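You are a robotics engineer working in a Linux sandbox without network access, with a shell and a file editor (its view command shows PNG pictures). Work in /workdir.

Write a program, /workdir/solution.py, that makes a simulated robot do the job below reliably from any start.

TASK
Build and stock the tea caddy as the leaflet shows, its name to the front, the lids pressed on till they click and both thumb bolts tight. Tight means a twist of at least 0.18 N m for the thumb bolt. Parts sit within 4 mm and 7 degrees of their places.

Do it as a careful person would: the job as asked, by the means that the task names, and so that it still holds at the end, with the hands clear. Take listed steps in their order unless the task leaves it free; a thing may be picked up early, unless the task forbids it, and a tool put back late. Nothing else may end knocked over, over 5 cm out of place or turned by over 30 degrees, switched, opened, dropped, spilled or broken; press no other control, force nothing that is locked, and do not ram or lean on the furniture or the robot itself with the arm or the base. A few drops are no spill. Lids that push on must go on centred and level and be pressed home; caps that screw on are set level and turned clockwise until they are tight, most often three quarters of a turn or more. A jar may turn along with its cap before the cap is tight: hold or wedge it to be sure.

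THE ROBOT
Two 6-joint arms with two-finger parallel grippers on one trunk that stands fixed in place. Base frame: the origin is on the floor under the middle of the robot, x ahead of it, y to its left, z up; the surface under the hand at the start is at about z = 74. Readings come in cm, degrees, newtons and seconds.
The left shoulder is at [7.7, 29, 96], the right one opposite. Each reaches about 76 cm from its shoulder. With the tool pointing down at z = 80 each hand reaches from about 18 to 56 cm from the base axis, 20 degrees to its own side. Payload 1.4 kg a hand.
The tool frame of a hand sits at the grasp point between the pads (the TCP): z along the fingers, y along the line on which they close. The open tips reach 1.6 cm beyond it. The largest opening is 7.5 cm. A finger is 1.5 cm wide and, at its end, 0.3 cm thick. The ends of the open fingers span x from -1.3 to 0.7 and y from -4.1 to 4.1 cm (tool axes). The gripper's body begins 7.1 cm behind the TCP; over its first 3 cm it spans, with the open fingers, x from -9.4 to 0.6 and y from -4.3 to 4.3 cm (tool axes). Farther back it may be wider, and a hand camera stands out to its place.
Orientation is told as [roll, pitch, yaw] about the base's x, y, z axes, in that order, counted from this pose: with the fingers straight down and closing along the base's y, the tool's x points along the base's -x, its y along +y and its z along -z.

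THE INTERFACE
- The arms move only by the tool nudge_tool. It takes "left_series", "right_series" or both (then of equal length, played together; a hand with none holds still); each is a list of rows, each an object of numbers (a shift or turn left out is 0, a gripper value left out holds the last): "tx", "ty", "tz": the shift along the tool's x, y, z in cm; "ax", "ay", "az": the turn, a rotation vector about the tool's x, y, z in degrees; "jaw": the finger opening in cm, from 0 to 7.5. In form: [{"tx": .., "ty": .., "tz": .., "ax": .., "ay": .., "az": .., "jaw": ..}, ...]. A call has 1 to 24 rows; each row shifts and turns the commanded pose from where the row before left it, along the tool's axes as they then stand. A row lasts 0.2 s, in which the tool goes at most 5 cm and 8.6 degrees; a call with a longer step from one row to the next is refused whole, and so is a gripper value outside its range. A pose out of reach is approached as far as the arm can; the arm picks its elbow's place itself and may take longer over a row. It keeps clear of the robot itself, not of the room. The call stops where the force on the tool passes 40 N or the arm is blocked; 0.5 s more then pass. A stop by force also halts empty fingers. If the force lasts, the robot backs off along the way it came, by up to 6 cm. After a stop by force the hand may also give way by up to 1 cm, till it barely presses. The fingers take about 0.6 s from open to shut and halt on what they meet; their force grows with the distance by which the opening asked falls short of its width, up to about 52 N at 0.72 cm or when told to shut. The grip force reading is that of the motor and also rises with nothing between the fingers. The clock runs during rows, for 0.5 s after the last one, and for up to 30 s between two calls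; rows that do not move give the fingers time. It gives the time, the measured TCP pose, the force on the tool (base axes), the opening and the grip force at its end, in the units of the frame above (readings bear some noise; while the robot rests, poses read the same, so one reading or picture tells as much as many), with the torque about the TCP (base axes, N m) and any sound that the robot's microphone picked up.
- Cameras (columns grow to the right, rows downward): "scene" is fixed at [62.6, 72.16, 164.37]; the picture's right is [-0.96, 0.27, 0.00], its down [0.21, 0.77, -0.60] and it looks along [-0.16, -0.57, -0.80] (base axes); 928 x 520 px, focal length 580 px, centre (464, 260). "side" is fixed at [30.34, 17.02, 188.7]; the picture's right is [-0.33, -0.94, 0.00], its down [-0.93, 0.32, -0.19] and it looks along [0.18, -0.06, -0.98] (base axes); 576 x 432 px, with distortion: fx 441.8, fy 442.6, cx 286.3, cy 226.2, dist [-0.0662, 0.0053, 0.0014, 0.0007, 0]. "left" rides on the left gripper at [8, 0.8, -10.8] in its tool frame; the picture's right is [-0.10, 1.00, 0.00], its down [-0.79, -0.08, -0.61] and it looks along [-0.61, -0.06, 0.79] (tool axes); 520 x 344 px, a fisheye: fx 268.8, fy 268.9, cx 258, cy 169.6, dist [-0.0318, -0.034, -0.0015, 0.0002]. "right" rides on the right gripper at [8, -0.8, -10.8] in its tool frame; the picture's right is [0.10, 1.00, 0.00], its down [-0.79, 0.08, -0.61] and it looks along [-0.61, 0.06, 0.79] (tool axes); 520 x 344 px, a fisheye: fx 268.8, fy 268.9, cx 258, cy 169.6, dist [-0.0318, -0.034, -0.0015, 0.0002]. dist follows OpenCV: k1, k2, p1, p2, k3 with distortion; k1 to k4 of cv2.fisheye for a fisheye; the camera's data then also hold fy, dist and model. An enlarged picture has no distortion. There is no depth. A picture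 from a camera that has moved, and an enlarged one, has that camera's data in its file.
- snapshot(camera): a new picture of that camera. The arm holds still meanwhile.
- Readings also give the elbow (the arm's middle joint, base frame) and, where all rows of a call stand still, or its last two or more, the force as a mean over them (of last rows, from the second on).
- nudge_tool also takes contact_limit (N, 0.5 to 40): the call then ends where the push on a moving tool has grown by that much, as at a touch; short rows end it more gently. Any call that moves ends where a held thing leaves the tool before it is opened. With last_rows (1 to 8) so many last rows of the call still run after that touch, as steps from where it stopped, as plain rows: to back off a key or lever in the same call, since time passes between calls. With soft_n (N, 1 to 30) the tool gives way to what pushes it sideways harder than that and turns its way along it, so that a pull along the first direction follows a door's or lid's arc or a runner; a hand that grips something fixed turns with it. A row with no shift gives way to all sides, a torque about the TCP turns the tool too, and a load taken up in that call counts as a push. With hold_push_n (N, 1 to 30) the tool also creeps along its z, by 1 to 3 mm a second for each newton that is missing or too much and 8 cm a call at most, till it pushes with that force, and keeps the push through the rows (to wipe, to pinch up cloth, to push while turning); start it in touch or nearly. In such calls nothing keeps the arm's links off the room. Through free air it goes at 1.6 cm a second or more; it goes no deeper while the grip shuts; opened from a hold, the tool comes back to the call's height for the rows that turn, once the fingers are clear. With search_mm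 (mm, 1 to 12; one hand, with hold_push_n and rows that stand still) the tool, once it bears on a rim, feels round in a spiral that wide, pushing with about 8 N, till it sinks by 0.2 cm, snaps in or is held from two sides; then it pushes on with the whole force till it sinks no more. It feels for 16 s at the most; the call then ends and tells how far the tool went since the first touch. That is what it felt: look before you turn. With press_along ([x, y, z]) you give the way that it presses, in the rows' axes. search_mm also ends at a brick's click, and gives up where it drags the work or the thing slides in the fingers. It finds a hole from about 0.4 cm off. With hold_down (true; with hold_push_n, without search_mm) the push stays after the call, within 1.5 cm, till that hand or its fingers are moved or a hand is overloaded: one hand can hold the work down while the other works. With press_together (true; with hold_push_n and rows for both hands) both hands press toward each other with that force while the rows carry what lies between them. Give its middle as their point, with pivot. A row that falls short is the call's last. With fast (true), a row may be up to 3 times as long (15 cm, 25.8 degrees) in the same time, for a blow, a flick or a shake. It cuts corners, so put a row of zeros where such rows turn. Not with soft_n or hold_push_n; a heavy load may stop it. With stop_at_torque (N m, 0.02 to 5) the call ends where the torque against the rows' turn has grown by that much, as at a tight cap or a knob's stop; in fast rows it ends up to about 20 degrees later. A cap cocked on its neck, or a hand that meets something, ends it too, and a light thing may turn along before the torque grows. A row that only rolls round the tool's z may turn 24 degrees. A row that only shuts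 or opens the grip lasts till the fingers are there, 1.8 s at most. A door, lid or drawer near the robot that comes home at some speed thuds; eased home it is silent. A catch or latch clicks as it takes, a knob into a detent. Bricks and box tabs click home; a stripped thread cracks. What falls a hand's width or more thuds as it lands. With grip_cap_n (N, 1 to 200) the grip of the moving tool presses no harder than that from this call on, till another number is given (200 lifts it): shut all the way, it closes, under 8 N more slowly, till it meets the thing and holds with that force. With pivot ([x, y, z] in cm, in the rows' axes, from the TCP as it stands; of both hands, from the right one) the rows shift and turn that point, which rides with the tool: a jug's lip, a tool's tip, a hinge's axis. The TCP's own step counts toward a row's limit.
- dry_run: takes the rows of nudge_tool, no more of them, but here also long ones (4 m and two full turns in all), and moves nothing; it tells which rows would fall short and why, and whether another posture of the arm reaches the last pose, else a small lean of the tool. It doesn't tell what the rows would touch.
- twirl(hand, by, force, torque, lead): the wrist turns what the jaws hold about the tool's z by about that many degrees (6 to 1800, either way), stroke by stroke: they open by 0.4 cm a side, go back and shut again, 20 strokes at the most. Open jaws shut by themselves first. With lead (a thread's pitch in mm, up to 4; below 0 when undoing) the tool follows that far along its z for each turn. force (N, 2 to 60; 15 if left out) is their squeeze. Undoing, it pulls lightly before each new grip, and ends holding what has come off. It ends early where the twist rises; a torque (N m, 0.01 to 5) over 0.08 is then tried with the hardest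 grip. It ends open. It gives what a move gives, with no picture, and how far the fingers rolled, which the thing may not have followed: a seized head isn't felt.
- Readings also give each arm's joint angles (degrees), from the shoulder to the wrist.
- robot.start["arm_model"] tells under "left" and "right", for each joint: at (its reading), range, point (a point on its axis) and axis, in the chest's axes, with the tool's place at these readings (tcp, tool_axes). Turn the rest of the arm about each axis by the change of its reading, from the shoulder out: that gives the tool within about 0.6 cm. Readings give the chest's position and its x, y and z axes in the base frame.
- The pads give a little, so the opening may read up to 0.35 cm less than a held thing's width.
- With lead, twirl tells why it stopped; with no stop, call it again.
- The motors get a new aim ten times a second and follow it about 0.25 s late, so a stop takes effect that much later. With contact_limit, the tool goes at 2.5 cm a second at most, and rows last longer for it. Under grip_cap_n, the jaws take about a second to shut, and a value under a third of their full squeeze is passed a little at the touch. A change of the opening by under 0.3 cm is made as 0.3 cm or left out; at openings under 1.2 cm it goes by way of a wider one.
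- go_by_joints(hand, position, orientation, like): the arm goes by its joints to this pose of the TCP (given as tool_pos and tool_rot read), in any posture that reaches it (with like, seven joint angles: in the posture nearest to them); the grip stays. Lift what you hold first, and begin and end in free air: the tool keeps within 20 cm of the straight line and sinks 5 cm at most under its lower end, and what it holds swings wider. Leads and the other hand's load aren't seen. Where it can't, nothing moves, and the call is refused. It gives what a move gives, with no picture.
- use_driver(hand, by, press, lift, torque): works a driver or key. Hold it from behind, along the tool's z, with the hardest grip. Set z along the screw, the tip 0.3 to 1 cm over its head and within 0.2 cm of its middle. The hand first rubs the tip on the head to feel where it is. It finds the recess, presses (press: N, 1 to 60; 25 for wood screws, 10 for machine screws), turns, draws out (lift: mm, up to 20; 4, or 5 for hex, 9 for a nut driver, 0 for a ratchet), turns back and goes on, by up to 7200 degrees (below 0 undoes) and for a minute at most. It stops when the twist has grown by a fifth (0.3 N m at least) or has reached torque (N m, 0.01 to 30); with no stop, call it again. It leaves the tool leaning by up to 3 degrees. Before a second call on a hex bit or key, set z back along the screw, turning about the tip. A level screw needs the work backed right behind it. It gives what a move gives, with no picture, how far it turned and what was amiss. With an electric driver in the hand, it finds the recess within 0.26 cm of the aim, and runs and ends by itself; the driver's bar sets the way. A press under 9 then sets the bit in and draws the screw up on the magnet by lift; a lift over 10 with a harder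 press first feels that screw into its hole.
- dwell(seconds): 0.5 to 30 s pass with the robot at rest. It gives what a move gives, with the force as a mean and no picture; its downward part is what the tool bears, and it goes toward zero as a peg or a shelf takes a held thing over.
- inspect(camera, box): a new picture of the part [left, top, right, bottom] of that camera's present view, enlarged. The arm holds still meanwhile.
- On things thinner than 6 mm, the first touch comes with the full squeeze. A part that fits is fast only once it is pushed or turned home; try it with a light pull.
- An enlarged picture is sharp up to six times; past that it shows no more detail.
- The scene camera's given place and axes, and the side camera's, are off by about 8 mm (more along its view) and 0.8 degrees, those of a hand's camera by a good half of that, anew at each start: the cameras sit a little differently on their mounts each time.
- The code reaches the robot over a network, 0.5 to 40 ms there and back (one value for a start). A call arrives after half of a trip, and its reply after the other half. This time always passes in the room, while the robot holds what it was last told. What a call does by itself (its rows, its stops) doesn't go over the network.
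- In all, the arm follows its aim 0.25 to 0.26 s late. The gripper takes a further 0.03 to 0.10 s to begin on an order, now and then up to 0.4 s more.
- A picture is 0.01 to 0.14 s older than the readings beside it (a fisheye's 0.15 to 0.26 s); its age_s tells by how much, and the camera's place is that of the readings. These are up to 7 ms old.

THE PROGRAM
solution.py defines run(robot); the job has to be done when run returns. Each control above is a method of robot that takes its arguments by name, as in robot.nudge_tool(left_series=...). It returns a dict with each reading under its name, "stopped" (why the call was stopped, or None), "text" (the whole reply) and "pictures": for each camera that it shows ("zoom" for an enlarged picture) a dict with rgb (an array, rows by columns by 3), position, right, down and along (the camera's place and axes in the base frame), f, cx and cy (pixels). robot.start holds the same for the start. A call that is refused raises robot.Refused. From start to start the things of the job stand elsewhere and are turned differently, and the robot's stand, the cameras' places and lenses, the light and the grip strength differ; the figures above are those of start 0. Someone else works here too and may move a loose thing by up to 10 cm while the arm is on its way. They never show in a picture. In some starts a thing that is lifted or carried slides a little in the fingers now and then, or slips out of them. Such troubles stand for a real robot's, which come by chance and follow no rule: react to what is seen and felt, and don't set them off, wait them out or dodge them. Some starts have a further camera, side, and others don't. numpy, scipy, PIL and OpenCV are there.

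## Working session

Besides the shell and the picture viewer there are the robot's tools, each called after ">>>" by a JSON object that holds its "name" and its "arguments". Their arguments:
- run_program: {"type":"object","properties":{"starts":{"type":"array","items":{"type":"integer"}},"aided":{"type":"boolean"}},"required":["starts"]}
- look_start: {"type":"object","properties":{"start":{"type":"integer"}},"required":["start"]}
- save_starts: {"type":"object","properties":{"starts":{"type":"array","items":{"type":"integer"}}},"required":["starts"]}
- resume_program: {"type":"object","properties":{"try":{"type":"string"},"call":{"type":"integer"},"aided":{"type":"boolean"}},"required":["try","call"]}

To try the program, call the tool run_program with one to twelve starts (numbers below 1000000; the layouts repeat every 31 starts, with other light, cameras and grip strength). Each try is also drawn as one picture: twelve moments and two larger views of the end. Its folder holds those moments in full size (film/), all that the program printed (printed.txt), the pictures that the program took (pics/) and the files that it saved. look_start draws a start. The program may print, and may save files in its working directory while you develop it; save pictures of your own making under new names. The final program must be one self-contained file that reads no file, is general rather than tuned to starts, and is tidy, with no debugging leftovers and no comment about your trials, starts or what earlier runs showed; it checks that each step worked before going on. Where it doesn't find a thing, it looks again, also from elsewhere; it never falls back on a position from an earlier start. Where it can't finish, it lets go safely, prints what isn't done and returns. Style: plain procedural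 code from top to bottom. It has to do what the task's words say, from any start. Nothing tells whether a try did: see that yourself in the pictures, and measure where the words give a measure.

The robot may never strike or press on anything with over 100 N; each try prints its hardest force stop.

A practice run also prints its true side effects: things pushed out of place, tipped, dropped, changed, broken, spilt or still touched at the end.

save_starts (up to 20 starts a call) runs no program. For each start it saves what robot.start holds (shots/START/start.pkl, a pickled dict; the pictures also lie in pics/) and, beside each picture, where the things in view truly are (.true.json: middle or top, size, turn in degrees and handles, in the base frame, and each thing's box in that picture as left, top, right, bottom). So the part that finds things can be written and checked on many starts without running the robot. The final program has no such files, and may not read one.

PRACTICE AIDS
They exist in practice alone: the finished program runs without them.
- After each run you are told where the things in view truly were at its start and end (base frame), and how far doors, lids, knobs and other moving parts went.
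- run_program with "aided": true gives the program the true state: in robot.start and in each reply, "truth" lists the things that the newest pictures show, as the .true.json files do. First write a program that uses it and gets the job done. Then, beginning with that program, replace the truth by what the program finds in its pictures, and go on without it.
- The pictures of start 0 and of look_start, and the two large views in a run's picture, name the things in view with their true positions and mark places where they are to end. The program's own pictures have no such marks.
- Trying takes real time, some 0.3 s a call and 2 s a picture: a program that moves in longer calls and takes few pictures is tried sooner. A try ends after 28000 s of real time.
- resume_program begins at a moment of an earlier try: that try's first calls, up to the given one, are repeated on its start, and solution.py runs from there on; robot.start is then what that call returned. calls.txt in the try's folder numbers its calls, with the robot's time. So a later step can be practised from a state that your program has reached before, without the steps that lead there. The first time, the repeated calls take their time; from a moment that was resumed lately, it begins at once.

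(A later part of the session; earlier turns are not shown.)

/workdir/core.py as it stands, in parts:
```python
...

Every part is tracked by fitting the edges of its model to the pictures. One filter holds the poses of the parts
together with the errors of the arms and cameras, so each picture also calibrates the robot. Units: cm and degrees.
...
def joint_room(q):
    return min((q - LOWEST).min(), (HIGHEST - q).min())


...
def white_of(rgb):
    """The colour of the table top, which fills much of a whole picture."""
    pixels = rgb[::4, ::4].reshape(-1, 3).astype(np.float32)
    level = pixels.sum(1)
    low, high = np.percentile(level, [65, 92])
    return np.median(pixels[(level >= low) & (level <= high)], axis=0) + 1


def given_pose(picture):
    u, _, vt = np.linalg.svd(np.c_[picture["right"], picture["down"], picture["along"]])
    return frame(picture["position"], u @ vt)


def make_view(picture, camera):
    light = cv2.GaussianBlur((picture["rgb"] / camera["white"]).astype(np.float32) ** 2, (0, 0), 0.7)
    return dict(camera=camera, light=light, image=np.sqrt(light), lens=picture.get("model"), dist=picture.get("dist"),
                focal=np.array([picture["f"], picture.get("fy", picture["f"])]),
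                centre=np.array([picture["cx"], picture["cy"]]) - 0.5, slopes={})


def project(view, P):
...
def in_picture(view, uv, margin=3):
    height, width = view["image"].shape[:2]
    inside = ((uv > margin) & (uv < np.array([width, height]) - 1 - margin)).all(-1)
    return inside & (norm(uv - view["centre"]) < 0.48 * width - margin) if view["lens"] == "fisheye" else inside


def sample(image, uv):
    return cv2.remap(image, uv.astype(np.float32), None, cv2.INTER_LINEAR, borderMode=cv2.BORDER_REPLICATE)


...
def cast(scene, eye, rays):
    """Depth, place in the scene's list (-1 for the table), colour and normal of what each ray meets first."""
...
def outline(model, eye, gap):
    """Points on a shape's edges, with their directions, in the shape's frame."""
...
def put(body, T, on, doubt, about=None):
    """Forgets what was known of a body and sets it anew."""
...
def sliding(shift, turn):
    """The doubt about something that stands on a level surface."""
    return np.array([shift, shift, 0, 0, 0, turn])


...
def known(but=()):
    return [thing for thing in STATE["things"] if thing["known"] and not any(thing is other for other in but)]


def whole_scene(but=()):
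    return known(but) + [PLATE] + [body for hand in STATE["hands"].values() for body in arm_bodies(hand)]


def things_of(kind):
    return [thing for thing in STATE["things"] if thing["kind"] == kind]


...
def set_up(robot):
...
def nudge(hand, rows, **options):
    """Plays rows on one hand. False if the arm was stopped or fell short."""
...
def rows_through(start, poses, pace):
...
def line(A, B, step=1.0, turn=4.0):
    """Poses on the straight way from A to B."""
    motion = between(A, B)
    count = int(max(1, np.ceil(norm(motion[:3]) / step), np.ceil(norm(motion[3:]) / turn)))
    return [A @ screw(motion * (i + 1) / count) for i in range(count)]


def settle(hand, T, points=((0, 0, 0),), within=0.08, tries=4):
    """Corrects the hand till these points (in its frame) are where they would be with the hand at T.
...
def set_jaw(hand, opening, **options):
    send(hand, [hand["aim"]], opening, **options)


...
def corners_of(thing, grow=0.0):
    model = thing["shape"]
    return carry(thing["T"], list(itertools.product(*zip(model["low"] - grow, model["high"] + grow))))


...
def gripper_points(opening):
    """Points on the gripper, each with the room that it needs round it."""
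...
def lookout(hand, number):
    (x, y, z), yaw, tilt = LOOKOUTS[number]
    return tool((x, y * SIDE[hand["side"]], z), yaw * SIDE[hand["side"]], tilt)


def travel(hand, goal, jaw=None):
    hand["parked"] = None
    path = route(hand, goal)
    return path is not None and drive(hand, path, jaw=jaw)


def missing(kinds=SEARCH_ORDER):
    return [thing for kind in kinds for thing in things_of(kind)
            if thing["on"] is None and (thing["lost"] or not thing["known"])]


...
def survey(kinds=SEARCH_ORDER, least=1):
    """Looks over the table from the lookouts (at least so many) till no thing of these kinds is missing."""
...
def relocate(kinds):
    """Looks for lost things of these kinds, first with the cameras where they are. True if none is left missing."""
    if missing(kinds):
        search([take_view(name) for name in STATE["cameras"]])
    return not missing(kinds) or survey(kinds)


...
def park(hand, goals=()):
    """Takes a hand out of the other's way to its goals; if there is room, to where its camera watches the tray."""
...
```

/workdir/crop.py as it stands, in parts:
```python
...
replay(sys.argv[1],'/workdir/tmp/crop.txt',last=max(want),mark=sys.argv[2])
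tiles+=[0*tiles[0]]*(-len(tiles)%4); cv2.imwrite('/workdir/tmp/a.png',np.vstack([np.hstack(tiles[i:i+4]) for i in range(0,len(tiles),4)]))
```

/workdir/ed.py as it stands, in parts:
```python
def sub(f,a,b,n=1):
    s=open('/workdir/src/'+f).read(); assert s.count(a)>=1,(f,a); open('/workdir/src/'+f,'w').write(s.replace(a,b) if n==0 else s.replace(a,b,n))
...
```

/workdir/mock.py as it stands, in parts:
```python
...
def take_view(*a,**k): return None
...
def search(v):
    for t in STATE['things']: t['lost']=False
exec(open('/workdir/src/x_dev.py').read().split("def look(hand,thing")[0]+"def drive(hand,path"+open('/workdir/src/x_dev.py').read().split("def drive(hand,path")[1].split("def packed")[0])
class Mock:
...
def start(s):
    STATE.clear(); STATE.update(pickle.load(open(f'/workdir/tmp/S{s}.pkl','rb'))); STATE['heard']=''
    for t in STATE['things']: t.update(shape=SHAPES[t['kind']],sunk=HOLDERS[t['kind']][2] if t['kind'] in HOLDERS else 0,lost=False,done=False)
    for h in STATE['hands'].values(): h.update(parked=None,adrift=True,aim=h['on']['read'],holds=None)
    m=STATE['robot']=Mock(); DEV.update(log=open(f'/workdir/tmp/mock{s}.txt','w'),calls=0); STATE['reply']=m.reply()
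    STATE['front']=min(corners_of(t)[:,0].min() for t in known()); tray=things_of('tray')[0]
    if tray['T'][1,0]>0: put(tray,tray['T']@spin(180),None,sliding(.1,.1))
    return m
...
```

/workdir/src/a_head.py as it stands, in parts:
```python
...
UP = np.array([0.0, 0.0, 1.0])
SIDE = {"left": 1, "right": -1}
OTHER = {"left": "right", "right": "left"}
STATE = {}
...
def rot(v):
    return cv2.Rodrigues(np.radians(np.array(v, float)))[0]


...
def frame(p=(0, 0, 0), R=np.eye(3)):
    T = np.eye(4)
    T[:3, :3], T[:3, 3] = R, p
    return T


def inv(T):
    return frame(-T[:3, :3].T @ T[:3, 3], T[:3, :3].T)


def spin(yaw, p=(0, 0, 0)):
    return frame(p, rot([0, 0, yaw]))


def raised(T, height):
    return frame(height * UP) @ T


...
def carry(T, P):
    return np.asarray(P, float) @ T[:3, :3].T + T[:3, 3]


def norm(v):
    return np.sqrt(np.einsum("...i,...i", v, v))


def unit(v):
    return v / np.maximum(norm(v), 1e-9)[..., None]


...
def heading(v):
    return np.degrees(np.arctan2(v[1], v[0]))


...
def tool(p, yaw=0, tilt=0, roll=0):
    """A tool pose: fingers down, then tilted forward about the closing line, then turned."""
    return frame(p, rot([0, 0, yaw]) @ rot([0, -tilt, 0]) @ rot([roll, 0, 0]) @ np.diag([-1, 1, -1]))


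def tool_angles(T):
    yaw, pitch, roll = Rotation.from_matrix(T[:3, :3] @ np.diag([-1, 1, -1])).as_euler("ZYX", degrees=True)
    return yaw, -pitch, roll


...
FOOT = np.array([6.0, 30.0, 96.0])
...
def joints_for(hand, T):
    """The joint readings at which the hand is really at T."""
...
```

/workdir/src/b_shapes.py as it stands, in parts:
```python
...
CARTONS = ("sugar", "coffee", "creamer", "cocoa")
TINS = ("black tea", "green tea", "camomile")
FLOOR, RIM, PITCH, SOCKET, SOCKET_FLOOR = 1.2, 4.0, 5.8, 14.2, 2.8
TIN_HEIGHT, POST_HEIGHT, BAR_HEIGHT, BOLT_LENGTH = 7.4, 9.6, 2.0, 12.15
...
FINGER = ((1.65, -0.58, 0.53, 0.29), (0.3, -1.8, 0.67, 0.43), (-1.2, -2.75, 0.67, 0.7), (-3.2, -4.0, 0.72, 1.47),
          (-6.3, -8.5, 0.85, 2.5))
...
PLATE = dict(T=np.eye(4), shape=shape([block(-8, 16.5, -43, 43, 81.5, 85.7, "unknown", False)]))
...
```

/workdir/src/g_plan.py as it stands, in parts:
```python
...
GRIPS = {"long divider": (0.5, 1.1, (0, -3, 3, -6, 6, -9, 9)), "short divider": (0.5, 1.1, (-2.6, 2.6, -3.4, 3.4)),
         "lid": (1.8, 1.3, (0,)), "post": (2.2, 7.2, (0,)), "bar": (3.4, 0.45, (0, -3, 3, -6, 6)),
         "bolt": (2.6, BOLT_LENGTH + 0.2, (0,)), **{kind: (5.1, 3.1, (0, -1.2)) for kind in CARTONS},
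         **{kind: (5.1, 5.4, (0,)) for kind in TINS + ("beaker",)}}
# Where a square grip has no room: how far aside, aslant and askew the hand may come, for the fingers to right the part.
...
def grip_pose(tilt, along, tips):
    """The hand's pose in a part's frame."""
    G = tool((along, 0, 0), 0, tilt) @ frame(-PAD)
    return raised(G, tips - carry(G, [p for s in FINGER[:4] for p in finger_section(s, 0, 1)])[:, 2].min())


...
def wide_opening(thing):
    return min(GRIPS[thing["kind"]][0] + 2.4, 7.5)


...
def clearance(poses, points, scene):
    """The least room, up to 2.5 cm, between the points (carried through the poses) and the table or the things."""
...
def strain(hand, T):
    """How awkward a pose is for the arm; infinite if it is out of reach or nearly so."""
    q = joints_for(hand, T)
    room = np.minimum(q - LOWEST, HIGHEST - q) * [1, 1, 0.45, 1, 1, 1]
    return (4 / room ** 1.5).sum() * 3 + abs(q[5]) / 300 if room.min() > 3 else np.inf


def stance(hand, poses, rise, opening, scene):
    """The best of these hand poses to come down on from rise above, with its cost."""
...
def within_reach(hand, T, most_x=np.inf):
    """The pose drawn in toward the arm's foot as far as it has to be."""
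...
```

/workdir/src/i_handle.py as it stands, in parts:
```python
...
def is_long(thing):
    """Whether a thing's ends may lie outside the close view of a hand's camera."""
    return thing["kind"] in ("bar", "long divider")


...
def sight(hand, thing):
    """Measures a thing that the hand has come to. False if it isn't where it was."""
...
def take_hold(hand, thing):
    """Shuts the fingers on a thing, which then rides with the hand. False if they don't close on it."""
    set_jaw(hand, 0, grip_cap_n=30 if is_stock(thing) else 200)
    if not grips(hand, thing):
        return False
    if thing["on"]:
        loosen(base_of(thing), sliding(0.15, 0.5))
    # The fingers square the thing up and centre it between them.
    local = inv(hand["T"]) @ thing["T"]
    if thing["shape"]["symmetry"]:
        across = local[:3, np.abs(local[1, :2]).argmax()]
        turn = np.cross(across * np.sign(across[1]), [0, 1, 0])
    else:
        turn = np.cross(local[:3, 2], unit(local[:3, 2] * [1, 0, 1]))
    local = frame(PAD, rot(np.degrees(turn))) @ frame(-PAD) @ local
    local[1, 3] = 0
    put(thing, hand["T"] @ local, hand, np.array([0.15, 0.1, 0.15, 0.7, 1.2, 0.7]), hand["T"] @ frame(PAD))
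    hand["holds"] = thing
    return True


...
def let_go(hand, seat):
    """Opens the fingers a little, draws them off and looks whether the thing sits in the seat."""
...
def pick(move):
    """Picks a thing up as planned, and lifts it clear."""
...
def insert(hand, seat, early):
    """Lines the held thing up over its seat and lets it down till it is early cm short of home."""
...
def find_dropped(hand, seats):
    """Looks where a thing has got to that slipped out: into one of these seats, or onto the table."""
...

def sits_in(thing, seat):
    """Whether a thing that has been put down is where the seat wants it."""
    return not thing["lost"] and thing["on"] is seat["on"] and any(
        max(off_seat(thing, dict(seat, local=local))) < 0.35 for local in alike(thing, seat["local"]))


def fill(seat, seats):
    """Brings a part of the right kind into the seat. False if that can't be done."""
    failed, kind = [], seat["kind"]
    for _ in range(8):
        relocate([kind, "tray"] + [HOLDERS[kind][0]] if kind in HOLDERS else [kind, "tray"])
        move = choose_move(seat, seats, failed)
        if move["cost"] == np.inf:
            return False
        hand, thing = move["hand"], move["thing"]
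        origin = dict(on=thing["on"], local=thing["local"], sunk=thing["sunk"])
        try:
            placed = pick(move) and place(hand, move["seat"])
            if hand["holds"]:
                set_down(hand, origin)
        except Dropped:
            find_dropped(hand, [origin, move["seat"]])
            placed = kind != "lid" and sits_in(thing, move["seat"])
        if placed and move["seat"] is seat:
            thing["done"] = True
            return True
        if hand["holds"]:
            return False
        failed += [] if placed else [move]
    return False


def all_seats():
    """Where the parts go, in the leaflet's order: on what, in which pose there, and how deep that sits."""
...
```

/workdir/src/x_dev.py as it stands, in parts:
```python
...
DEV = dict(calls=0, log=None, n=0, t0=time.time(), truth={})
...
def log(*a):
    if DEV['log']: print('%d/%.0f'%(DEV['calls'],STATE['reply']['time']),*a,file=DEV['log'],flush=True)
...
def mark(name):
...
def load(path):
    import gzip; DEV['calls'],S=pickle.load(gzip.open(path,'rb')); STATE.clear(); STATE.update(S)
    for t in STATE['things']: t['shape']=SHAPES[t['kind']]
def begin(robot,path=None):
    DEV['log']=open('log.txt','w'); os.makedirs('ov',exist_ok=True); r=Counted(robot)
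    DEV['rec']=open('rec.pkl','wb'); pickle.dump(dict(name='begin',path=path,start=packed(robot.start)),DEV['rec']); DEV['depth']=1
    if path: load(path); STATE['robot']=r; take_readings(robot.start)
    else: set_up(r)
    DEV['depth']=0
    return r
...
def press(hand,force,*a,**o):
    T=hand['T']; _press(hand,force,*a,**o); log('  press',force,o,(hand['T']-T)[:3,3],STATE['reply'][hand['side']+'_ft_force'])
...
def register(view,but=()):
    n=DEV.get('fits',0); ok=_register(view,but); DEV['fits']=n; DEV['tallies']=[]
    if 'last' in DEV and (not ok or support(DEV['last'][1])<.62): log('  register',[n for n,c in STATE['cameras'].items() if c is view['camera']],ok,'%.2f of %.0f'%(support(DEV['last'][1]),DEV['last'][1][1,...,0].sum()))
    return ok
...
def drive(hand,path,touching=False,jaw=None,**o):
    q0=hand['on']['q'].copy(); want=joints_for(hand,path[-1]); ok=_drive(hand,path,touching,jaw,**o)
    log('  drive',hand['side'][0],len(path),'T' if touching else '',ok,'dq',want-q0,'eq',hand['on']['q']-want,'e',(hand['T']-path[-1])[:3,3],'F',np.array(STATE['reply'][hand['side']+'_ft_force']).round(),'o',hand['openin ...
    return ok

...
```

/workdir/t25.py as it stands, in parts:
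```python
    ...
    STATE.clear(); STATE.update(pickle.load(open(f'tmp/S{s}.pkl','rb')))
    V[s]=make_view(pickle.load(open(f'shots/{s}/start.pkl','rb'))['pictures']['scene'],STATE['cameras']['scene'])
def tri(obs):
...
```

View /workdir/start0/pics/000_scene.png

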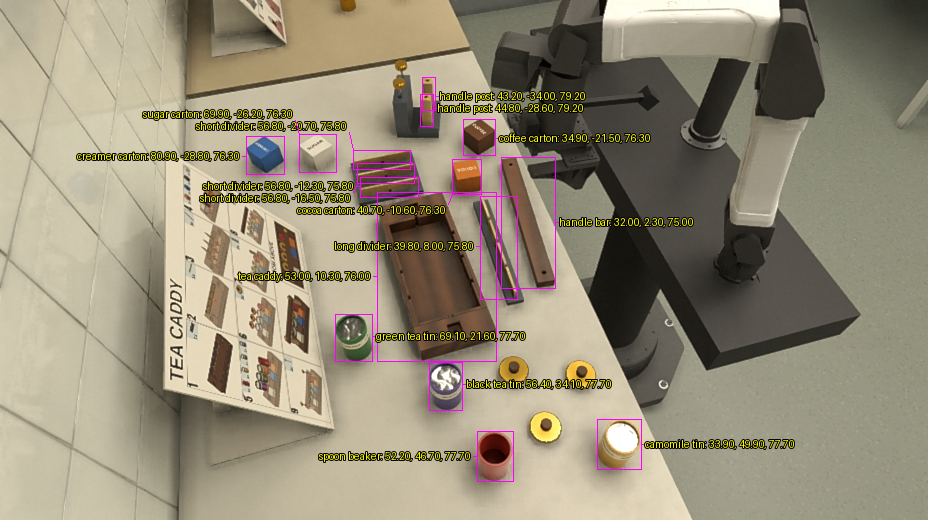

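```bash
cd /workdir; ls runs/018_start6; tail -25 runs/018_start6/log.txt | cut -c1-230; tail -5 runs/018_start6/printed.txt | cut -c1-600; grep -l -i "left the\|thud" runs/*/log.txt; grep -h -i "left the\|thud" runs/*/log.txt | cut -c1-250 | head -20
```

```text
calls.txt
film
film.png
log.txt
ov
pics
printed.txt
solution.py
state_15.pkl
state_16.pkl
state_17.pkl
state_18.pkl
state_survey.pkl
187/292   drive r 1  True dq [ 0.16 -0.44 -0.09  0.13  0.27  0.08] eq [ 0.23 -0.04 -0.16  0.39  0.24  0.16] e [-0.12  0.05  0.03] F [ 1. -1. -1.] o 2.56
188/294   drive r 1  True dq [-0.23  0.04  0.17 -0.39 -0.25 -0.16] eq [ 0.01 -0.02 -0.12  0.24 -0.29 -0.1 ] e [-0.07  0.05  0.03] F [ 1. -0. -0.] o 2.56
189/294   drive r 1  True dq [-0.    0.02  0.12 -0.24  0.29  0.09] eq [ 0.03 -0.01 -0.09 -0.11 -0.03  0.1 ] e [0.04 0.06 0.1 ] F [1. 0. 1.] o 2.56
191/294 look#35 bolt 0.51 x4 ri0.58/56 d [-0.01 -0.   -0.02 -0.02  0.03 -0.  ] at [-14.06  -0.05  14.87  -0.3   -0.06  45.06] 
192/297   drive r 1  True dq [-0.04  0.1  -0.12  0.29  0.11 -0.1 ] eq [-0.1   0.6   0.07 -0.14 -0.25 -0.18] e [ 0.09  0.02 -0.4 ] F [-2. -1. -2.] o 2.56
193/298   drive r 1  True dq [ 0.1  -0.6  -0.07  0.14  0.25  0.18] eq [-0.01  0.05 -0.01  0.08 -0.14  0.07] e [-0.03  0.02 -0.05] F [ 1.  0. -1.] o 2.56
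194/299   drive r 1  True dq [ 0.02 -0.05  0.01 -0.09  0.14 -0.07] eq [-0.05  0.1  -0.02 -0.26  0.23  0.05] e [ 0.14 -0.04  0.02] F [1. 1. 0.] o 2.56
195/300   drive r 1  True dq [ 0.05 -0.11  0.02  0.26 -0.24 -0.05] eq [-0.08 -0.67 -0.12 -0.08 -0.39  0.04] e [-0.05  0.04  0.55] F [ 1.  1. -1.] o 2.56
196/300   drive r 1  True dq [ 0.09  0.67  0.13  0.08  0.39 -0.04] eq [ 0.07  0.31  0.31 -0.29  0.07  0.06] e [ 0.02  0.03 -0.34] F [ 0. -0. -0.] o 2.56
197/301   drive r 1  True dq [-0.06 -0.32 -0.3   0.29 -0.08 -0.06] eq [ 0.04 -0.35  0.17 -0.2   0.15  0.05] e [-0.02 -0.03  0.15] F [ 0. -1. -1.] o 2.56
199/301 look#36 bolt 0.53 x4 ri0.59/55 d [-0.    0.03 -0.03  0.21 -0.01  0.  ] at [-14.24  -0.04  14.91  -0.13   0.14  44.88] 
200/304   drive r 4 T True dq [-0.    0.32  2.83 -2.98 -0.16 -0.01] eq [-0.09  0.58 -0.05  0.11 -0.18 -0.12] e [ 0.06 -0.02 -0.36] F [-0.  1.  0.] o 2.56
201/309   drive r 22 T True dq [  0.35   7.41  19.47 -27.48   0.34   0.28] eq [ 0.03  0.6  -0.66  0.83  0.38  0.19] e [ 0.12 -0.11 -0.18] F [-1. -1.  3.] o 2.56
203/312   drive r 4  True dq [-0.07 -3.59 -4.58  8.15 -0.05 -0.04] eq [-0.23 -0.1  -0.42 -0.85 -0.31 -0.06] e [0.47 0.16 0.59] F [-0.  0. -1.] o 3.15
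204/312 look#37 bolt 0.54 x2 ri0.34/34 d [ 0.04  0.12 -0.35 -2.31  0.33 -0.  ] at [-14.26   0.11   2.45  -2.31   0.33  44.99] 
204/312 MARK 18 real 595
204/312 PLAN bolt 1.9 right [-44.  50.   0.] [-0.    0.   13.61] direct 0s
205/318   drive r 20  True dq [-21.55   5.83 -12.78  21.55  38.29  37.59] eq [ 0.09  0.37 -0.12 -0.5   0.04  0.22] e [ 0.2  -0.01 -0.04] F [-2.  0. -2.] o 4.96
206/318 look#38 bolt 0.97  ri0.97/41 d [-0.   -0.    0.01  0.03 -0.04  0.  ] at [-37.19  -4.51   0.41   0.03  -0.04   1.42] 
207/320   drive r 6  True dq [  0.04   4.04   7.64 -11.23  -0.08  -0.24] eq [-0.02  0.24 -0.67  0.88 -0.01  0.08] e [ 0.03 -0.01  0.05] F [0. 0. 1.] o 4.96
208/320 look#39 bolt 0.74  ri0.74/86 d [ 0.   -0.    0.03 -0.11  0.13  0.  ] at [-37.22  -4.51   0.44  -0.08   0.09   1.7 ] 
209/321   drive r 1  True dq [ 0.09 -0.01  1.52 -2.28 -0.14 -0.41] eq [ 0.03 -0.07 -0.25  0.35  0.02 -0.15] e [0.01 0.01 0.12] F [0. 0. 0.] o 4.96
210/322   drive r 3  True dq [-0.02  2.17  2.4  -4.6  -0.01  0.17] eq [ 0.03  0.29 -0.33  0.2   0.03  0.31] e [ 0.1   0.04 -0.05] F [-0.  1.  1.] o 4.96
212/324   TEXT nudge_tool stopped in row 6 (right hand): the held thing left the tool; the commanded pose is now the measured one
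212/326   drive r 16  False dq [ -0.09  -8.5  -17.66  26.05  -0.05  -0.09] eq [  0.17   3.7   12.76 -17.31  -0.09  -0.02] e [ 0.13  0.13 -6.91] F [ 0.  0. -2.] o 0.0
    measure_held(hand, 1, False)
    ~~~~~~~~~~~~^^^^^^^^^^^^^^^^
  File "solution.py", line 1410, in measure_held
    raise Dropped
<run_path>.Dropped
runs/018_start6/log.txt
212/324   TEXT nudge_tool stopped in row 6 (right hand): the held thing left the tool; the commanded pose is now the measured one
```

```bash
cd /workdir; cat > t30.py <<'EOF'
import json,glob,pickle
exec(open('core.py').read())
# where does the leaflet stand? rectify the table plane from the scene camera for a few starts
tiles=[]
for s in (0,1,3,4,7,13):
    st=pickle.load(open(f'shots/{s}/start.pkl','rb')); p=st['pictures']['scene']; cam=dict(T=given_pose(p),white=white_of(p['rgb'])); v=make_view(p,cam)
    X,Y=np.meshgrid(np.arange(100,20,-.2),np.arange(60,-60,-.2),indexing='ij'); P=np.stack([X,Y,0*X+74],-1)
    im=np.clip(sample(v['image'],project(v,P))*190,0,255).astype(np.uint8)[...,::-1].copy()
    for x in range(30,100,10): cv2.line(im,(0,(100-x)*5),(600,(100-x)*5),(0,200,200),1); cv2.putText(im,str(x),(2,(100-x)*5-2),0,.4,(0,0,255))
    for y in range(-40,60,20): cv2.line(im,((60-y)*5,0),((60-y)*5,400),(0,200,200),1); cv2.putText(im,str(y),((60-y)*5,395),0,.4,(0,0,255))
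    cv2.putText(im,'start %d'%s,(40,14),0,.5,(0,255,255)); tiles.append(im)
cv2.imwrite('tmp/a.png',np.vstack([np.hstack(tiles[:3]),np.hstack(tiles[3:])]))
EOF
python3 t30.py
```

```text
(no output)
```

View /workdir/tmp/a.png

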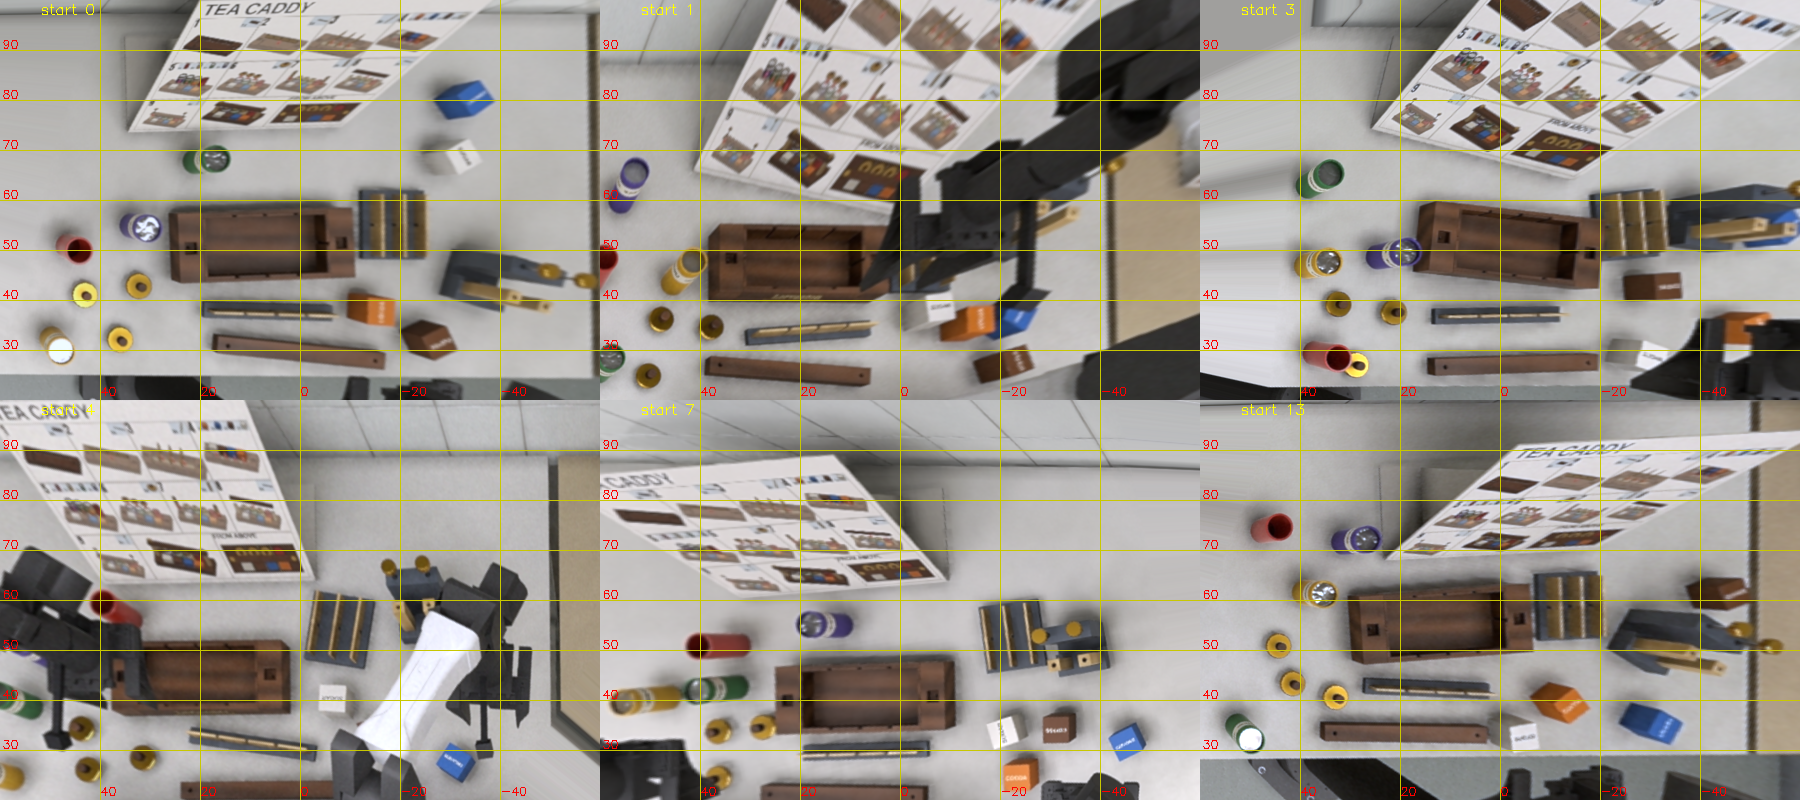

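```bash
cd /workdir; cat > src/k_tray.py <<'EOF'
# ---------------------------------------------------------------- the name to the front

def lettering(hand, tray):
    """The share of light marks in the middle of the tray's near face, beyond that at its ends; None if unseen."""
    x, z = np.meshgrid(np.arange(-11, 11, 0.1), np.arange(0.6, 3.4, 0.1))
    face = np.stack([x, 0 * x - 6.65, z], -1)
    view = take_view(hand["side"], carry(tray["T"], face[::6, ::20].reshape(-1, 3)))
    if not (view and register(view)):
        return None
    P, eye = carry(tray["T"], face), view["camera"]["T"][:3, 3]
    uv, depth = project(view, P), cast(whole_scene(), eye, unit(P - eye).reshape(-1, 3))[0]
    seen = in_picture(view, uv) & (depth.reshape(x.shape) > norm(P - eye) - 0.3)
    middle, ends = seen & (np.abs(x) < 5), seen & (np.abs(x) > 7)
    if min(middle.mean(), ends.mean()) < 0.15:
        return None
    level = sample(view["image"], uv)[..., :2].mean(-1)
    light = level > 1.2 * np.median(level[middle | ends])
    return light[middle].mean() - light[ends].mean()


def shows_name(tray):
    """Whether the name is on the face toward the robot; None if that face can't be seen."""
    if tray["T"][1, 0] > 0:
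        put(tray, tray["T"] @ spin(180), None, sliding(0.3, 0.5))
    for number in (2, 1):
        for hand in STATE["hands"].values():
            travel(hand, lookout(hand, number), 7.5)
            search([take_view(hand["side"])])
        shares = [share for hand in STATE["hands"].values() if (share := lettering(hand, tray)) is not None]
        if shares:
            return max(shares) > 0.1
    return None


def half_turn(start, turn, rise, aside):
    """The tray's poses on its way up, away from the leaflet, round, and back down."""
    high = raised(start, rise)
    near = frame((max(36.5 - start[0, 3], -7), aside, 0)) @ high
    out = line(raised(start, 1.5), high, 1.2) + line(high, near, 1.5)
    return (out + [near @ spin(turn * part) for part in np.linspace(0, 1, 36)[1:]]
            + [T @ spin(turn) for T in out[-2::-1]])


def plan_turn(tray):
    """The best way for one hand to turn the tray round by a long wall: a move, with the tray's path. Or None."""
    start, scene, best = tray["T"], known([tray]) + [PLATE], dict(cost=np.inf)
    surface = outline(tray["shape"], 50 * UP, 1.0)[0]
    surface = np.c_[surface, np.full(len(surface), 0.3)]
    for turn, aside in itertools.product((180, -180, 170, -170, 160, -160), (0, 8, -8)):
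        if clearance([raised(start @ spin(turn), 1)], surface, scene) < 0.6:
            continue
        paths = (half_turn(start, turn, rise, aside) for rise in (7, 10, 13, 16))
        path = next((path for path in paths if clearance(
            [T for T in path if T[2, 3] > path[len(path) // 2][2, 3] - 0.1][::2], surface, scene) > 2), None)
        for hand, wall, flip, tilt in itertools.product(STATE["hands"].values(), (-1, 1), (0, 180), (0, 15, -15, 30)):
            G = spin(flip, (0, wall * TRAY_WALL, 0)) @ grip_pose(tilt, 0, GRIPS["tray"][1])
            cost = (180 - abs(turn)) / 15 + abs(tilt) / 30
            cost += max(strain(hand, T @ G) for T in [start, start @ spin(turn)] + path[::4]) if path else np.inf
            if cost < best["cost"] and all(stance(hand, [T @ G], 4, wide_opening(tray), scene)[0] < np.inf
                                           for T in (start, start @ spin(turn))):
                best = dict(cost=cost, hand=hand, thing=tray, H=start @ G, end=start @ spin(turn) @ G, path=path)
    return best if best["cost"] < np.inf else None


def name_to_front():
    """Sees to it that the tray's name faces the robot. False if it doesn't in the end."""
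    tray = things_of("tray")[0]
    for _ in range(4):
        named = shows_name(tray) if relocate(["tray"]) else None
        if named is not False:
            return bool(named)
        move = plan_turn(tray)
        if not move:
            return False
        hand, path = move["hand"], move["path"]
        park(STATE["hands"][OTHER[hand["side"]]], [T @ inv(tray["T"]) @ move["H"] for T in path[::6]])
        seat = dict(on=None, local=move["end"] @ inv(move["H"]) @ tray["T"], sunk=0)
        try:
            if pick(move):
                if not (drive(hand, [T @ inv(tray["local"]) for T in path]) and insert(hand, seat, 0)):
                    return False
                let_go(hand, seat)
        except Dropped:
            find_dropped(hand, [])
    return False


EOF
cat > src/w_run.py <<'EOF'
# ---------------------------------------------------------------- the job

def build():
    """Does the leaflet's steps in their order, till one fails. Gives those that are left undone."""
    seats = all_seats()
    steps = ["name to the front"] + [seat["kind"] + " in place" for seat in seats] + ["bolt tight"] * 2
    survey(least=3)
    if not things_of("tray")[0]["known"]:
        return steps
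    STATE["front"] = min(corners_of(thing)[:, 0].min() for thing in known())
    if not name_to_front():
        return steps
    for number, seat in enumerate(seats):
        if not fill(seat, seats):
            return steps[1 + number:]
    return ["bolt tight" for seat in seats[-2:] if not tighten(seat)]


def withdraw(hand):
    """Takes a hand away from the work. What it still holds is first let down till it rests on something."""
    if hand["holds"]:
        hand["holds"] = None
        press(hand, 3, 24)
        set_jaw(hand, 7.5)
        drive(hand, line(hand["T"], within_reach(hand, raised(hand["T"], 5))))
    travel(hand, lookout(hand, 0), 7.5)


def run(robot):
    set_up(robot)
    try:
        undone = build()
    except robot.Refused as refusal:
        undone = [f"all that was left when the robot refused a call ({refusal})"]
    for hand in sorted(STATE["hands"].values(), key=lambda hand: hand["parked"] is not None):
        withdraw(hand)
    print("Not done: " + ", ".join(undone) + "." if undone else "The tea caddy is built and stocked.")
EOF
cat > tmp/p.py <<'EOF'
from ed import *
sub('b_shapes.py' if 'FLOOR, RIM, PITCH' in open('src/b_shapes.py').read() else 'a_head.py','FLOOR, RIM, PITCH, SOCKET, SOCKET_FLOOR = 1.2, 4.0, 5.8, 14.2, 2.8','FLOOR, RIM, PITCH, SOCKET, SOCKET_FLOOR, TRAY_WALL = 1.2, 4.0, 5.8, 14.2, 2.8, 6.1')
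sub('g_plan.py','''         **{kind: (5.1, 5.4, (0,)) for kind in TINS + ("beaker",)}}''','''         **{kind: (5.1, 5.4, (0,)) for kind in TINS + ("beaker",)}, "tray": (1.1, FLOOR + 0.5, (0,))}''')
sub('i_handle.py','''    local[1, 3] = 0
''','''    local[1, 3] = np.sign(local[1, 3]) * TRAY_WALL if thing["kind"] == "tray" else 0
''')
sub('i_handle.py','''    return thing["kind"] in ("bar", "long divider")''','''    return thing["kind"] in ("bar", "long divider")''')
sub('i_handle.py','''def sits_in(thing, seat):''','''def plan_drag(thing):
    """How to draw a carton in: the hand, its pose with the shut fingertips on the carton's top, and the shift."""
    hand = STATE["hands"]["left" if thing["T"][1, 3] > 0 else "right"]
    top, scene = raised(thing["T"], thing["shape"]["high"][2])[:3, 3], known([thing])
    out = unit((top - FOOT * [1, SIDE[hand["side"]], 1]) * [1, 1, 0])
    surface = outline(thing["shape"], 50 * UP, 1.0)[0]
    for length, aside in itertools.product((12, 8, 5), (0, 20, -20, 40, -40)):
        shift = rot([0, 0, aside]) @ out * -length
        swept = line(raised(thing["T"], 1), raised(frame(shift) @ thing["T"], 1))
        if clearance(swept, np.c_[surface, np.full(len(surface), 0.6)], scene) > 0:
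            for along in np.arange(0.8, -2, -0.4):
                poses = [tool(top + along * out, heading(out), tilt) @ spin(roll) @ frame(-FINGER[0][0] * UP)
                         for tilt in range(40, 75, 5) for roll in (0, 45, -45, 75, -75)]
                H = stance(hand, [T for T in poses if stance(hand, [frame(shift) @ T], 2, 0, scene)[1] is not None],
                           2, 0, scene)[1]
                if H is not None:
                    return hand, H, shift
    return None


def drag(thing):
    """Draws a carton that is too far off for a grip toward the robot. False if no finger gets onto it."""
    plan = plan_drag(thing)
    if plan:
        hand, H, shift = plan
        start = thing["T"][:3, 3]
        park(STATE["hands"][OTHER[hand["side"]]], [H])
        if travel(hand, within_reach(hand, raised(H, 3)), 0) and sight(hand, thing):
            H = frame(thing["T"][:3, 3] - start) @ H
            settle(hand, raised(H, 1), within=0.2)
            press(hand, 2, 6)
            start = hand["T"]
            rows = rows_through(start, line(start, frame(shift) @ start, 0.6), 1)[:24]
            nudge(hand, rows, hold_push_n=2, press_along=(-start[2, :3]).tolist())
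            put(thing, frame((hand["T"] - start)[:3, 3] * [1, 1, 0]) @ thing["T"], None, sliding(1, 10))
            drive(hand, line(hand["T"], raised(hand["T"], 4)))
            thing["lost"] = True
    return bool(plan)


def sits_in(thing, seat):''')
sub('i_handle.py','''        if move["cost"] == np.inf:
            return False
''','''        if move["cost"] == np.inf:
            if kind in CARTONS and not missing([kind]) and drag(things_of(kind)[0]):
                continue
            return False
''')
s=open('src/x_dev.py').read()
s=s.replace("    else: set_up(r)\n","    else: _set_up(r)\n").replace("def begin(robot,path=None):","_set_up=set_up\ndef begin(robot,path=None):")
s+='''def set_up(robot): begin(robot) if 'rec' not in DEV and DEV.get('depth')!=1 else _set_up(robot)
_fill,_tighten,_ntf,_lettering=fill,tighten,name_to_front,lettering
def fill(seat,seats):
    ok=_fill(seat,seats); mark([s is seat for s in seats].index(True)); return ok
def tighten(seat):
    ok=_tighten(seat); mark(20+int(seat['local'][0,3]>0)); return ok
def name_to_front():
    mark('survey'); ok=_ntf(); mark('name'); return ok
def lettering(hand,tray):
    s=_lettering(hand,tray); log('LETTERING',hand['side'],s); return s
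'''
open('src/x_dev.py','w').write(s)
EOF
PYTHONPATH=. python3 tmp/p.py; echo > e2.py; ./build.sh e2.py; cat > t31.py <<'EOF'
exec(open('mock.py').read().split("if __name__")[0])
for f in sorted(__import__('glob').glob('runs/025_*/face_*.png')):
    im=cv2.imread(f)[...,::-1].astype(float)[::-1][1:-1]; x=np.arange(-11,11,.08)[None]+0*im[...,0]; level=im[...,:2].mean(-1); m,e=abs(x)<5,abs(x)>7
    light=level>1.2*np.median(level[m|e]); print(f[9:],'%.2f %.2f'%(light[m].mean(),light[e].mean()))
for s in (3,0,1,2,4,5,8,10,13,14,18):
    start(s); t=time.time(); tray=things_of('tray')[0]; m=plan_turn(tray)
    if m: print(s,'%.1f'%m['cost'],m['hand']['side'],np.round(tool_angles(m['H'])),np.round(tool_angles(m['end'])),m['H'][:3,3],m['path'][len(m['path'])//2][:3,3],joints_for(m['hand'],m['H']).round(),joints_for(m['hand'],m['end']).round(),'%.1fs'%(time.time()-t))
    else: print(s,None)
start(0); t=time.time(); h,H,sh=plan_drag(things_of('creamer')[0]); print(things_of('creamer')[0]['T'][:3,3],h['side'],carry(H,[0,0,1.65]),H[:3,:3],joints_for(h,H),sh,time.time()-t)
EOF
python3 t31.py
```

```text
start2/face_left.png 0.35 0.05
start2/face_right.png 0.32 0.00
start4/face_left.png 0.35 0.02
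start4/face_right.png 0.29 0.00
start6/face_left.png 0.36 0.01
start6/face_right.png 0.40 0.00
start7/face_left.png 0.37 0.04
start7/face_right.png 0.42 0.00
3 None
0 None
1 0.7 left [-91.   0.   0.] [89. -0.  0.] [41.15 19.83 77.35] [40.25 19.48 81.  ] [ 22.  37. 106.  38.  91. -69.] [ 7. 56. 71. 54. 91. 95.] 1.6s
2 None
4 0.8 left [-90.  -0.   0.] [90. -0.  0.] [37.57 17.81 77.35] [36.67 17.63 81.  ] [ 27.  36. 109.  36.  88. -62.] [ 10.  52.  78.  51.  88. 101.] 1.8s
5 None
8 None
10 2.1 left [-92.  -0.   0.] [88. -0.  0.] [46.23 19.61 77.35] [45.31 19.15 81.  ] [ 22.  46.  90.  43.  90. -68.] [ 9. 74. 35. 70. 90. 99.] 1.8s
13 None
14 1.3 left [-85.  -0.   0.] [95. -0.  0.] [40.88 12.73 77.35] [39.98 21.02 81.  ] [ 31.  46.  89.  47.  90. -54.] [ 14.  62.  60.  61.  90. 109.] 2.5s
18 1.5 left [92. -0.  0.] [-88.  -0.   0.] [53.06 10.89 77.35] [39.95 18.9  84.  ] [ 16.  58.  66.  56.  88. 111.] [ 33.  44.  94.  43.  88. -52.] 1.9sTraceback (most recent call last):
  File "/workdir/t31.py", line 9, in <module>
    start(0); t=time.time(); h,H,sh=plan_drag(things_of('creamer')[0]); print(things_of('creamer')[0]['T'][:3,3],h['side'],carry(H,[0,0,1.65]),H[:3,:3],joints_for(h,H),sh,time.time()-t)
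                             ^^^^^^
TypeError: cannot unpack non-iterable NoneType object
```

```bash
cd /workdir; cat > t32.py <<'EOF'
exec(open('mock.py').read().split("if __name__")[0])
for s in (3,0,2,5,8,13):
    start(s); tray=things_of('tray')[0]; S=tray['T']; scene=known([tray])+[PLATE]
    surface=outline(tray['shape'],50*UP,1.0)[0]; surface=np.c_[surface,np.full(len(surface),.3)]
    print(s,S[:2,3],'%.0f'%heading(S[:,0]),[(t,round(clearance([raised(S@spin(t),1)],surface[surface[:,2]>-1],scene),1)) for t in (0,-5,-10,-20,5,10,20)])
    if s in (3,5,8):
      for h in STATE['hands'].values():
        for tilt in (-40,-30,-15,0,15,30):
          print('  ',h['side'],tilt,*['%s'%np.round([joint_room(q:=joints_for(h,S@spin(flip,(0,wall*6.1,0))@grip_pose(tilt,0,1.7))),q[5]]) for wall in (-1,1) for flip in (0,180)])
start(0); t=things_of('creamer')[0]; h=STATE['hands']['right']; print(t['T'][:3,3],h['on']['errors'])
top=raised(t['T'],4.6)[:3,3]; out=unit((top-FOOT*[1,-1,1])*[1,1,0])
for along in (0,-1,-2):
  for roll in (0,45,-45,75,-75):
    print(along,roll,*['%d:%.0f/%.0f/%.1f'%(tilt,(q:=joints_for(h,T:=tool(top+along*out,heading(out),tilt)@spin(roll)@frame((0,0,-1.65))))[2],joint_room(q),clearance([T],gripper_points(0),known([t]))) for tilt in range(50,85,5)])
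EOF
python3 t32.py
```

```text
3 [49.89 -0.43] -96 [(0, np.float64(0.7)), (-5, np.float64(0.7)), (-10, np.float64(0.7)), (-20, np.float64(-0.3)), (5, np.float64(0.7)), (10, np.float64(0.7)), (20, np.float64(0.7))]
   left -40 [-17. -38.] [  7. 110.] [-14. -45.] [ 10. 106.]
   left -30 [-11. -42.] [  6. 111.] [ -8. -50.] [ -2. 107.]
   left -15 [ -3. -49.] [  3. 114.] [ -2. -56.] [ -2. 109.]
   left 0 [ 23. -53.] [ -1. 118.] [ -2. -60.] [ -2. 113.]
   left 15 [ 40. -57.] [ -7. 124.] [ -2. -63.] [ -2. 118.]
   left 30 [ 54. -59.] [-14. 131.] [ -2. -65.] [-10. 124.]
   right -40 [ -9. 126.] [-20. -30.] [ -1. 118.] [-17. -38.]
   right -30 [ -8. 125.] [-13. -34.] [  0. 117.] [-11. -43.]
   right -15 [ -9. 126.] [ -4. -39.] [ -1. 118.] [ -2. -48.]
   right 0 [-13. 130.] [ 22. -43.] [ -4. 121.] [ -2. -52.]
   right 15 [-18. 135.] [ 45. -46.] [ -9. 126.] [ -2. -55.]
   right 30 [-24. 141.] [ 63. -47.] [-16. 133.] [ 18. -56.]
0 [53.32 10.28] -88 [(0, np.float64(0.7)), (-5, np.float64(0.7)), (-10, np.float64(0.7)), (-20, np.float64(0.3)), (5, np.float64(0.7)), (10, np.float64(0.7)), (20, np.float64(-0.2))]
2 [47.54 -0.75] -95 [(0, np.float64(0.7)), (-5, np.float64(0.7)), (-10, np.float64(-0.0)), (-20, np.float64(-2.1)), (5, np.float64(0.7)), (10, np.float64(0.7)), (20, np.float64(0.7))]
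5 [43.24  3.46] -95 [(0, np.float64(0.7)), (-5, np.float64(0.7)), (-10, np.float64(0.7)), (-20, np.float64(0.3)), (5, np.float64(0.7)), (10, np.float64(0.7)), (20, np.float64(0.7))]
   left -40 [-16. -33.] [  5. 112.] [-12. -42.] [ 11. 106.]
   left -30 [  5. -38.] [  4. 113.] [ -6. -47.] [ 10. 107.]
   left -15 [ 27. -44.] [  0. 117.] [ -3. -53.] [  7. 110.]
   left 0 [ 43. -49.] [ -5. 122.] [ -3. -57.] [  3. 114.]
   left 15 [ 58. -53.] [-11. 128.] [ 34. -61.] [ -3. 120.]
   left 30 [ 51. -56.] [-19. 136.] [ 48. -63.] [-10. 127.]
   right -40 [-16. 133.] [-24. -26.] [ -6. 123.] [-21. -34.]
   right -30 [-15. 132.] [-17. -29.] [ -5. 122.] [-14. -38.]
   right -15 [-16. 133.] [ -7. -34.] [ -6. 123.] [ -5. -43.]
   right 0 [-19. 136.] [ 23. -38.] [ -9. 126.] [ -2. -47.]
   right 15 [-24. 141.] [ 46. -40.] [-14. 131.] [ -2. -50.]
   right 30 [-30. 147.] [ 63. -41.] [-20. 137.] [ 38. -50.]
8 [53.22  5.84] -90 [(0, np.float64(0.7)), (-5, np.float64(0.7)), (-10, np.float64(0.7)), (-20, np.float64(-0.3)), (5, np.float64(0.7)), (10, np.float64(0.3)), (20, np.float64(-0.3))]
   left -40 [-13. -36.] [  6. 111.] [-10. -44.] [ 11. 106.]
   left -30 [ -7. -41.] [  5. 112.] [ -4. -49.] [ 10. 107.]
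   left -15 [ 13. -47.] [  2. 115.] [ -3. -55.] [  7. 110.]
   left 0 [ 34. -52.] [ -2. 119.] [ -3. -59.] [ -3. 113.]
   left 15 [ 50. -56.] [ -8. 125.] [ -3. -62.] [ -3. 118.]
   left 30 [ 57. -58.] [-16. 133.] [  4. -65.] [ -8. 125.]
   right -40 [ -6. 123.] [-22. -34.] [ -2. 116.] [-19. -40.]
   right -30 [ -5. 122.] [-15. -38.] [ -2. 116.] [-12. -45.]
   right -15 [ -6. 123.] [ -6. -43.] [ -2. 117.] [ -4. -50.]
   right 0 [ -9. 126.] [ -2. -47.] [ -2. 119.] [ -2. -54.]
   right 15 [-14. 131.] [  8. -50.] [ -7. 124.] [ -2. -57.]
   right 30 [-21. 138.] [ 45. -51.] [-15. 130.] [ -2. -58.]
13 [55.44 14.33] -86 [(0, np.float64(0.7)), (-5, np.float64(0.7)), (-10, np.float64(0.7)), (-20, np.float64(0.7)), (5, np.float64(0.7)), (10, np.float64(0.5)), (20, np.float64(-0.4))]
[ 81.46 -28.87  74.  ] [-0.3   0.22 -1.37 -1.55 -2.44 -2.85  0.    0.64 -0.1  -0.06  1.06  0.   -0.99 -0.53  0.03  0.03 -0.43 -0.02  0.06  0.01 -0.03  0.21 -0.16 -0.16]
0 0 50:15/-2/-0.5 55:15/-2/-0.8 60:15/-2/-0.8 65:15/-2/-0.9 70:15/-2/-1.1 75:29/12/-2.3 80:37/20/-3.5
0 45 50:15/-2/0.8 55:15/-2/-0.4 60:15/-2/-1.5 65:15/-2/-1.5 70:15/-2/-1.5 75:31/14/-1.7 80:36/19/-2.2
0 -45 50:15/-2/1.0 55:15/-2/1.2 60:15/-2/0.4 65:15/-2/-0.4 70:15/-2/-1.3 75:29/12/-2.1 80:35/18/-2.6
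0 75 50:15/-2/1.3 55:15/-2/0.5 60:15/-2/-0.1 65:15/-2/-0.4 70:25/8/-0.9 75:32/15/-0.9 80:34/17/-1.7
0 -75 50:15/-2/1.3 55:15/-2/0.5 60:15/-2/-0.4 65:15/-2/-1.0 70:21/4/-1.7 75:31/14/-2.3 80:33/16/-3.0
-1 0 50:15/-2/0.0 55:15/-2/0.1 60:15/-2/0.1 65:15/-2/-0.0 70:31/14/-1.1 75:41/24/-2.3 80:46/29/-3.5
-1 45 50:15/-2/0.8 55:15/-2/-0.4 60:15/-2/-1.0 65:15/-2/-1.0 70:35/18/-1.0 75:42/25/-1.1 80:46/29/-1.8
-1 -45 50:15/-2/1.6 55:15/-2/1.2 60:15/-2/0.4 65:15/-2/-0.4 70:34/17/-1.3 75:42/25/-2.1 80:45/28/-2.9
-1 75 50:15/-2/1.3 55:15/-2/0.5 60:15/-2/-0.4 65:32/15/-0.6 70:40/23/-0.7 75:44/27/-0.8 80:44/27/-1.7
-1 -75 50:15/-2/1.3 55:15/-2/0.5 60:15/-2/-0.4 65:29/12/-1.2 70:38/21/-1.7 75:43/26/-2.5 80:44/27/-2.7
-2 0 50:15/-2/0.9 55:15/-2/1.0 60:15/-2/1.0 65:30/13/0.2 70:43/26/-1.1 75:50/33/-2.3 80:54/36/-3.5
-2 45 50:15/-2/0.8 55:15/-2/-0.4 60:15/-2/-0.5 65:36/19/-0.5 70:46/29/-0.6 75:51/34/-1.0 80:53/34/-1.8
-2 -45 50:15/-2/1.4 55:15/-2/1.1 60:15/-2/0.4 65:35/18/-0.4 70:45/28/-1.3 75:50/33/-2.1 80:53/34/-2.9
-2 75 50:15/-2/1.3 55:15/-2/0.5 60:33/16/-0.4 65:43/26/-1.1 70:49/32/-1.0 75:51/33/-1.2 80:52/31/-1.1
-2 -75 50:15/-2/1.3 55:15/-2/0.5 60:29/12/-0.4 65:41/24/-1.2 70:48/31/-1.9 75:51/33/-2.5 80:52/31/-3.1
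```

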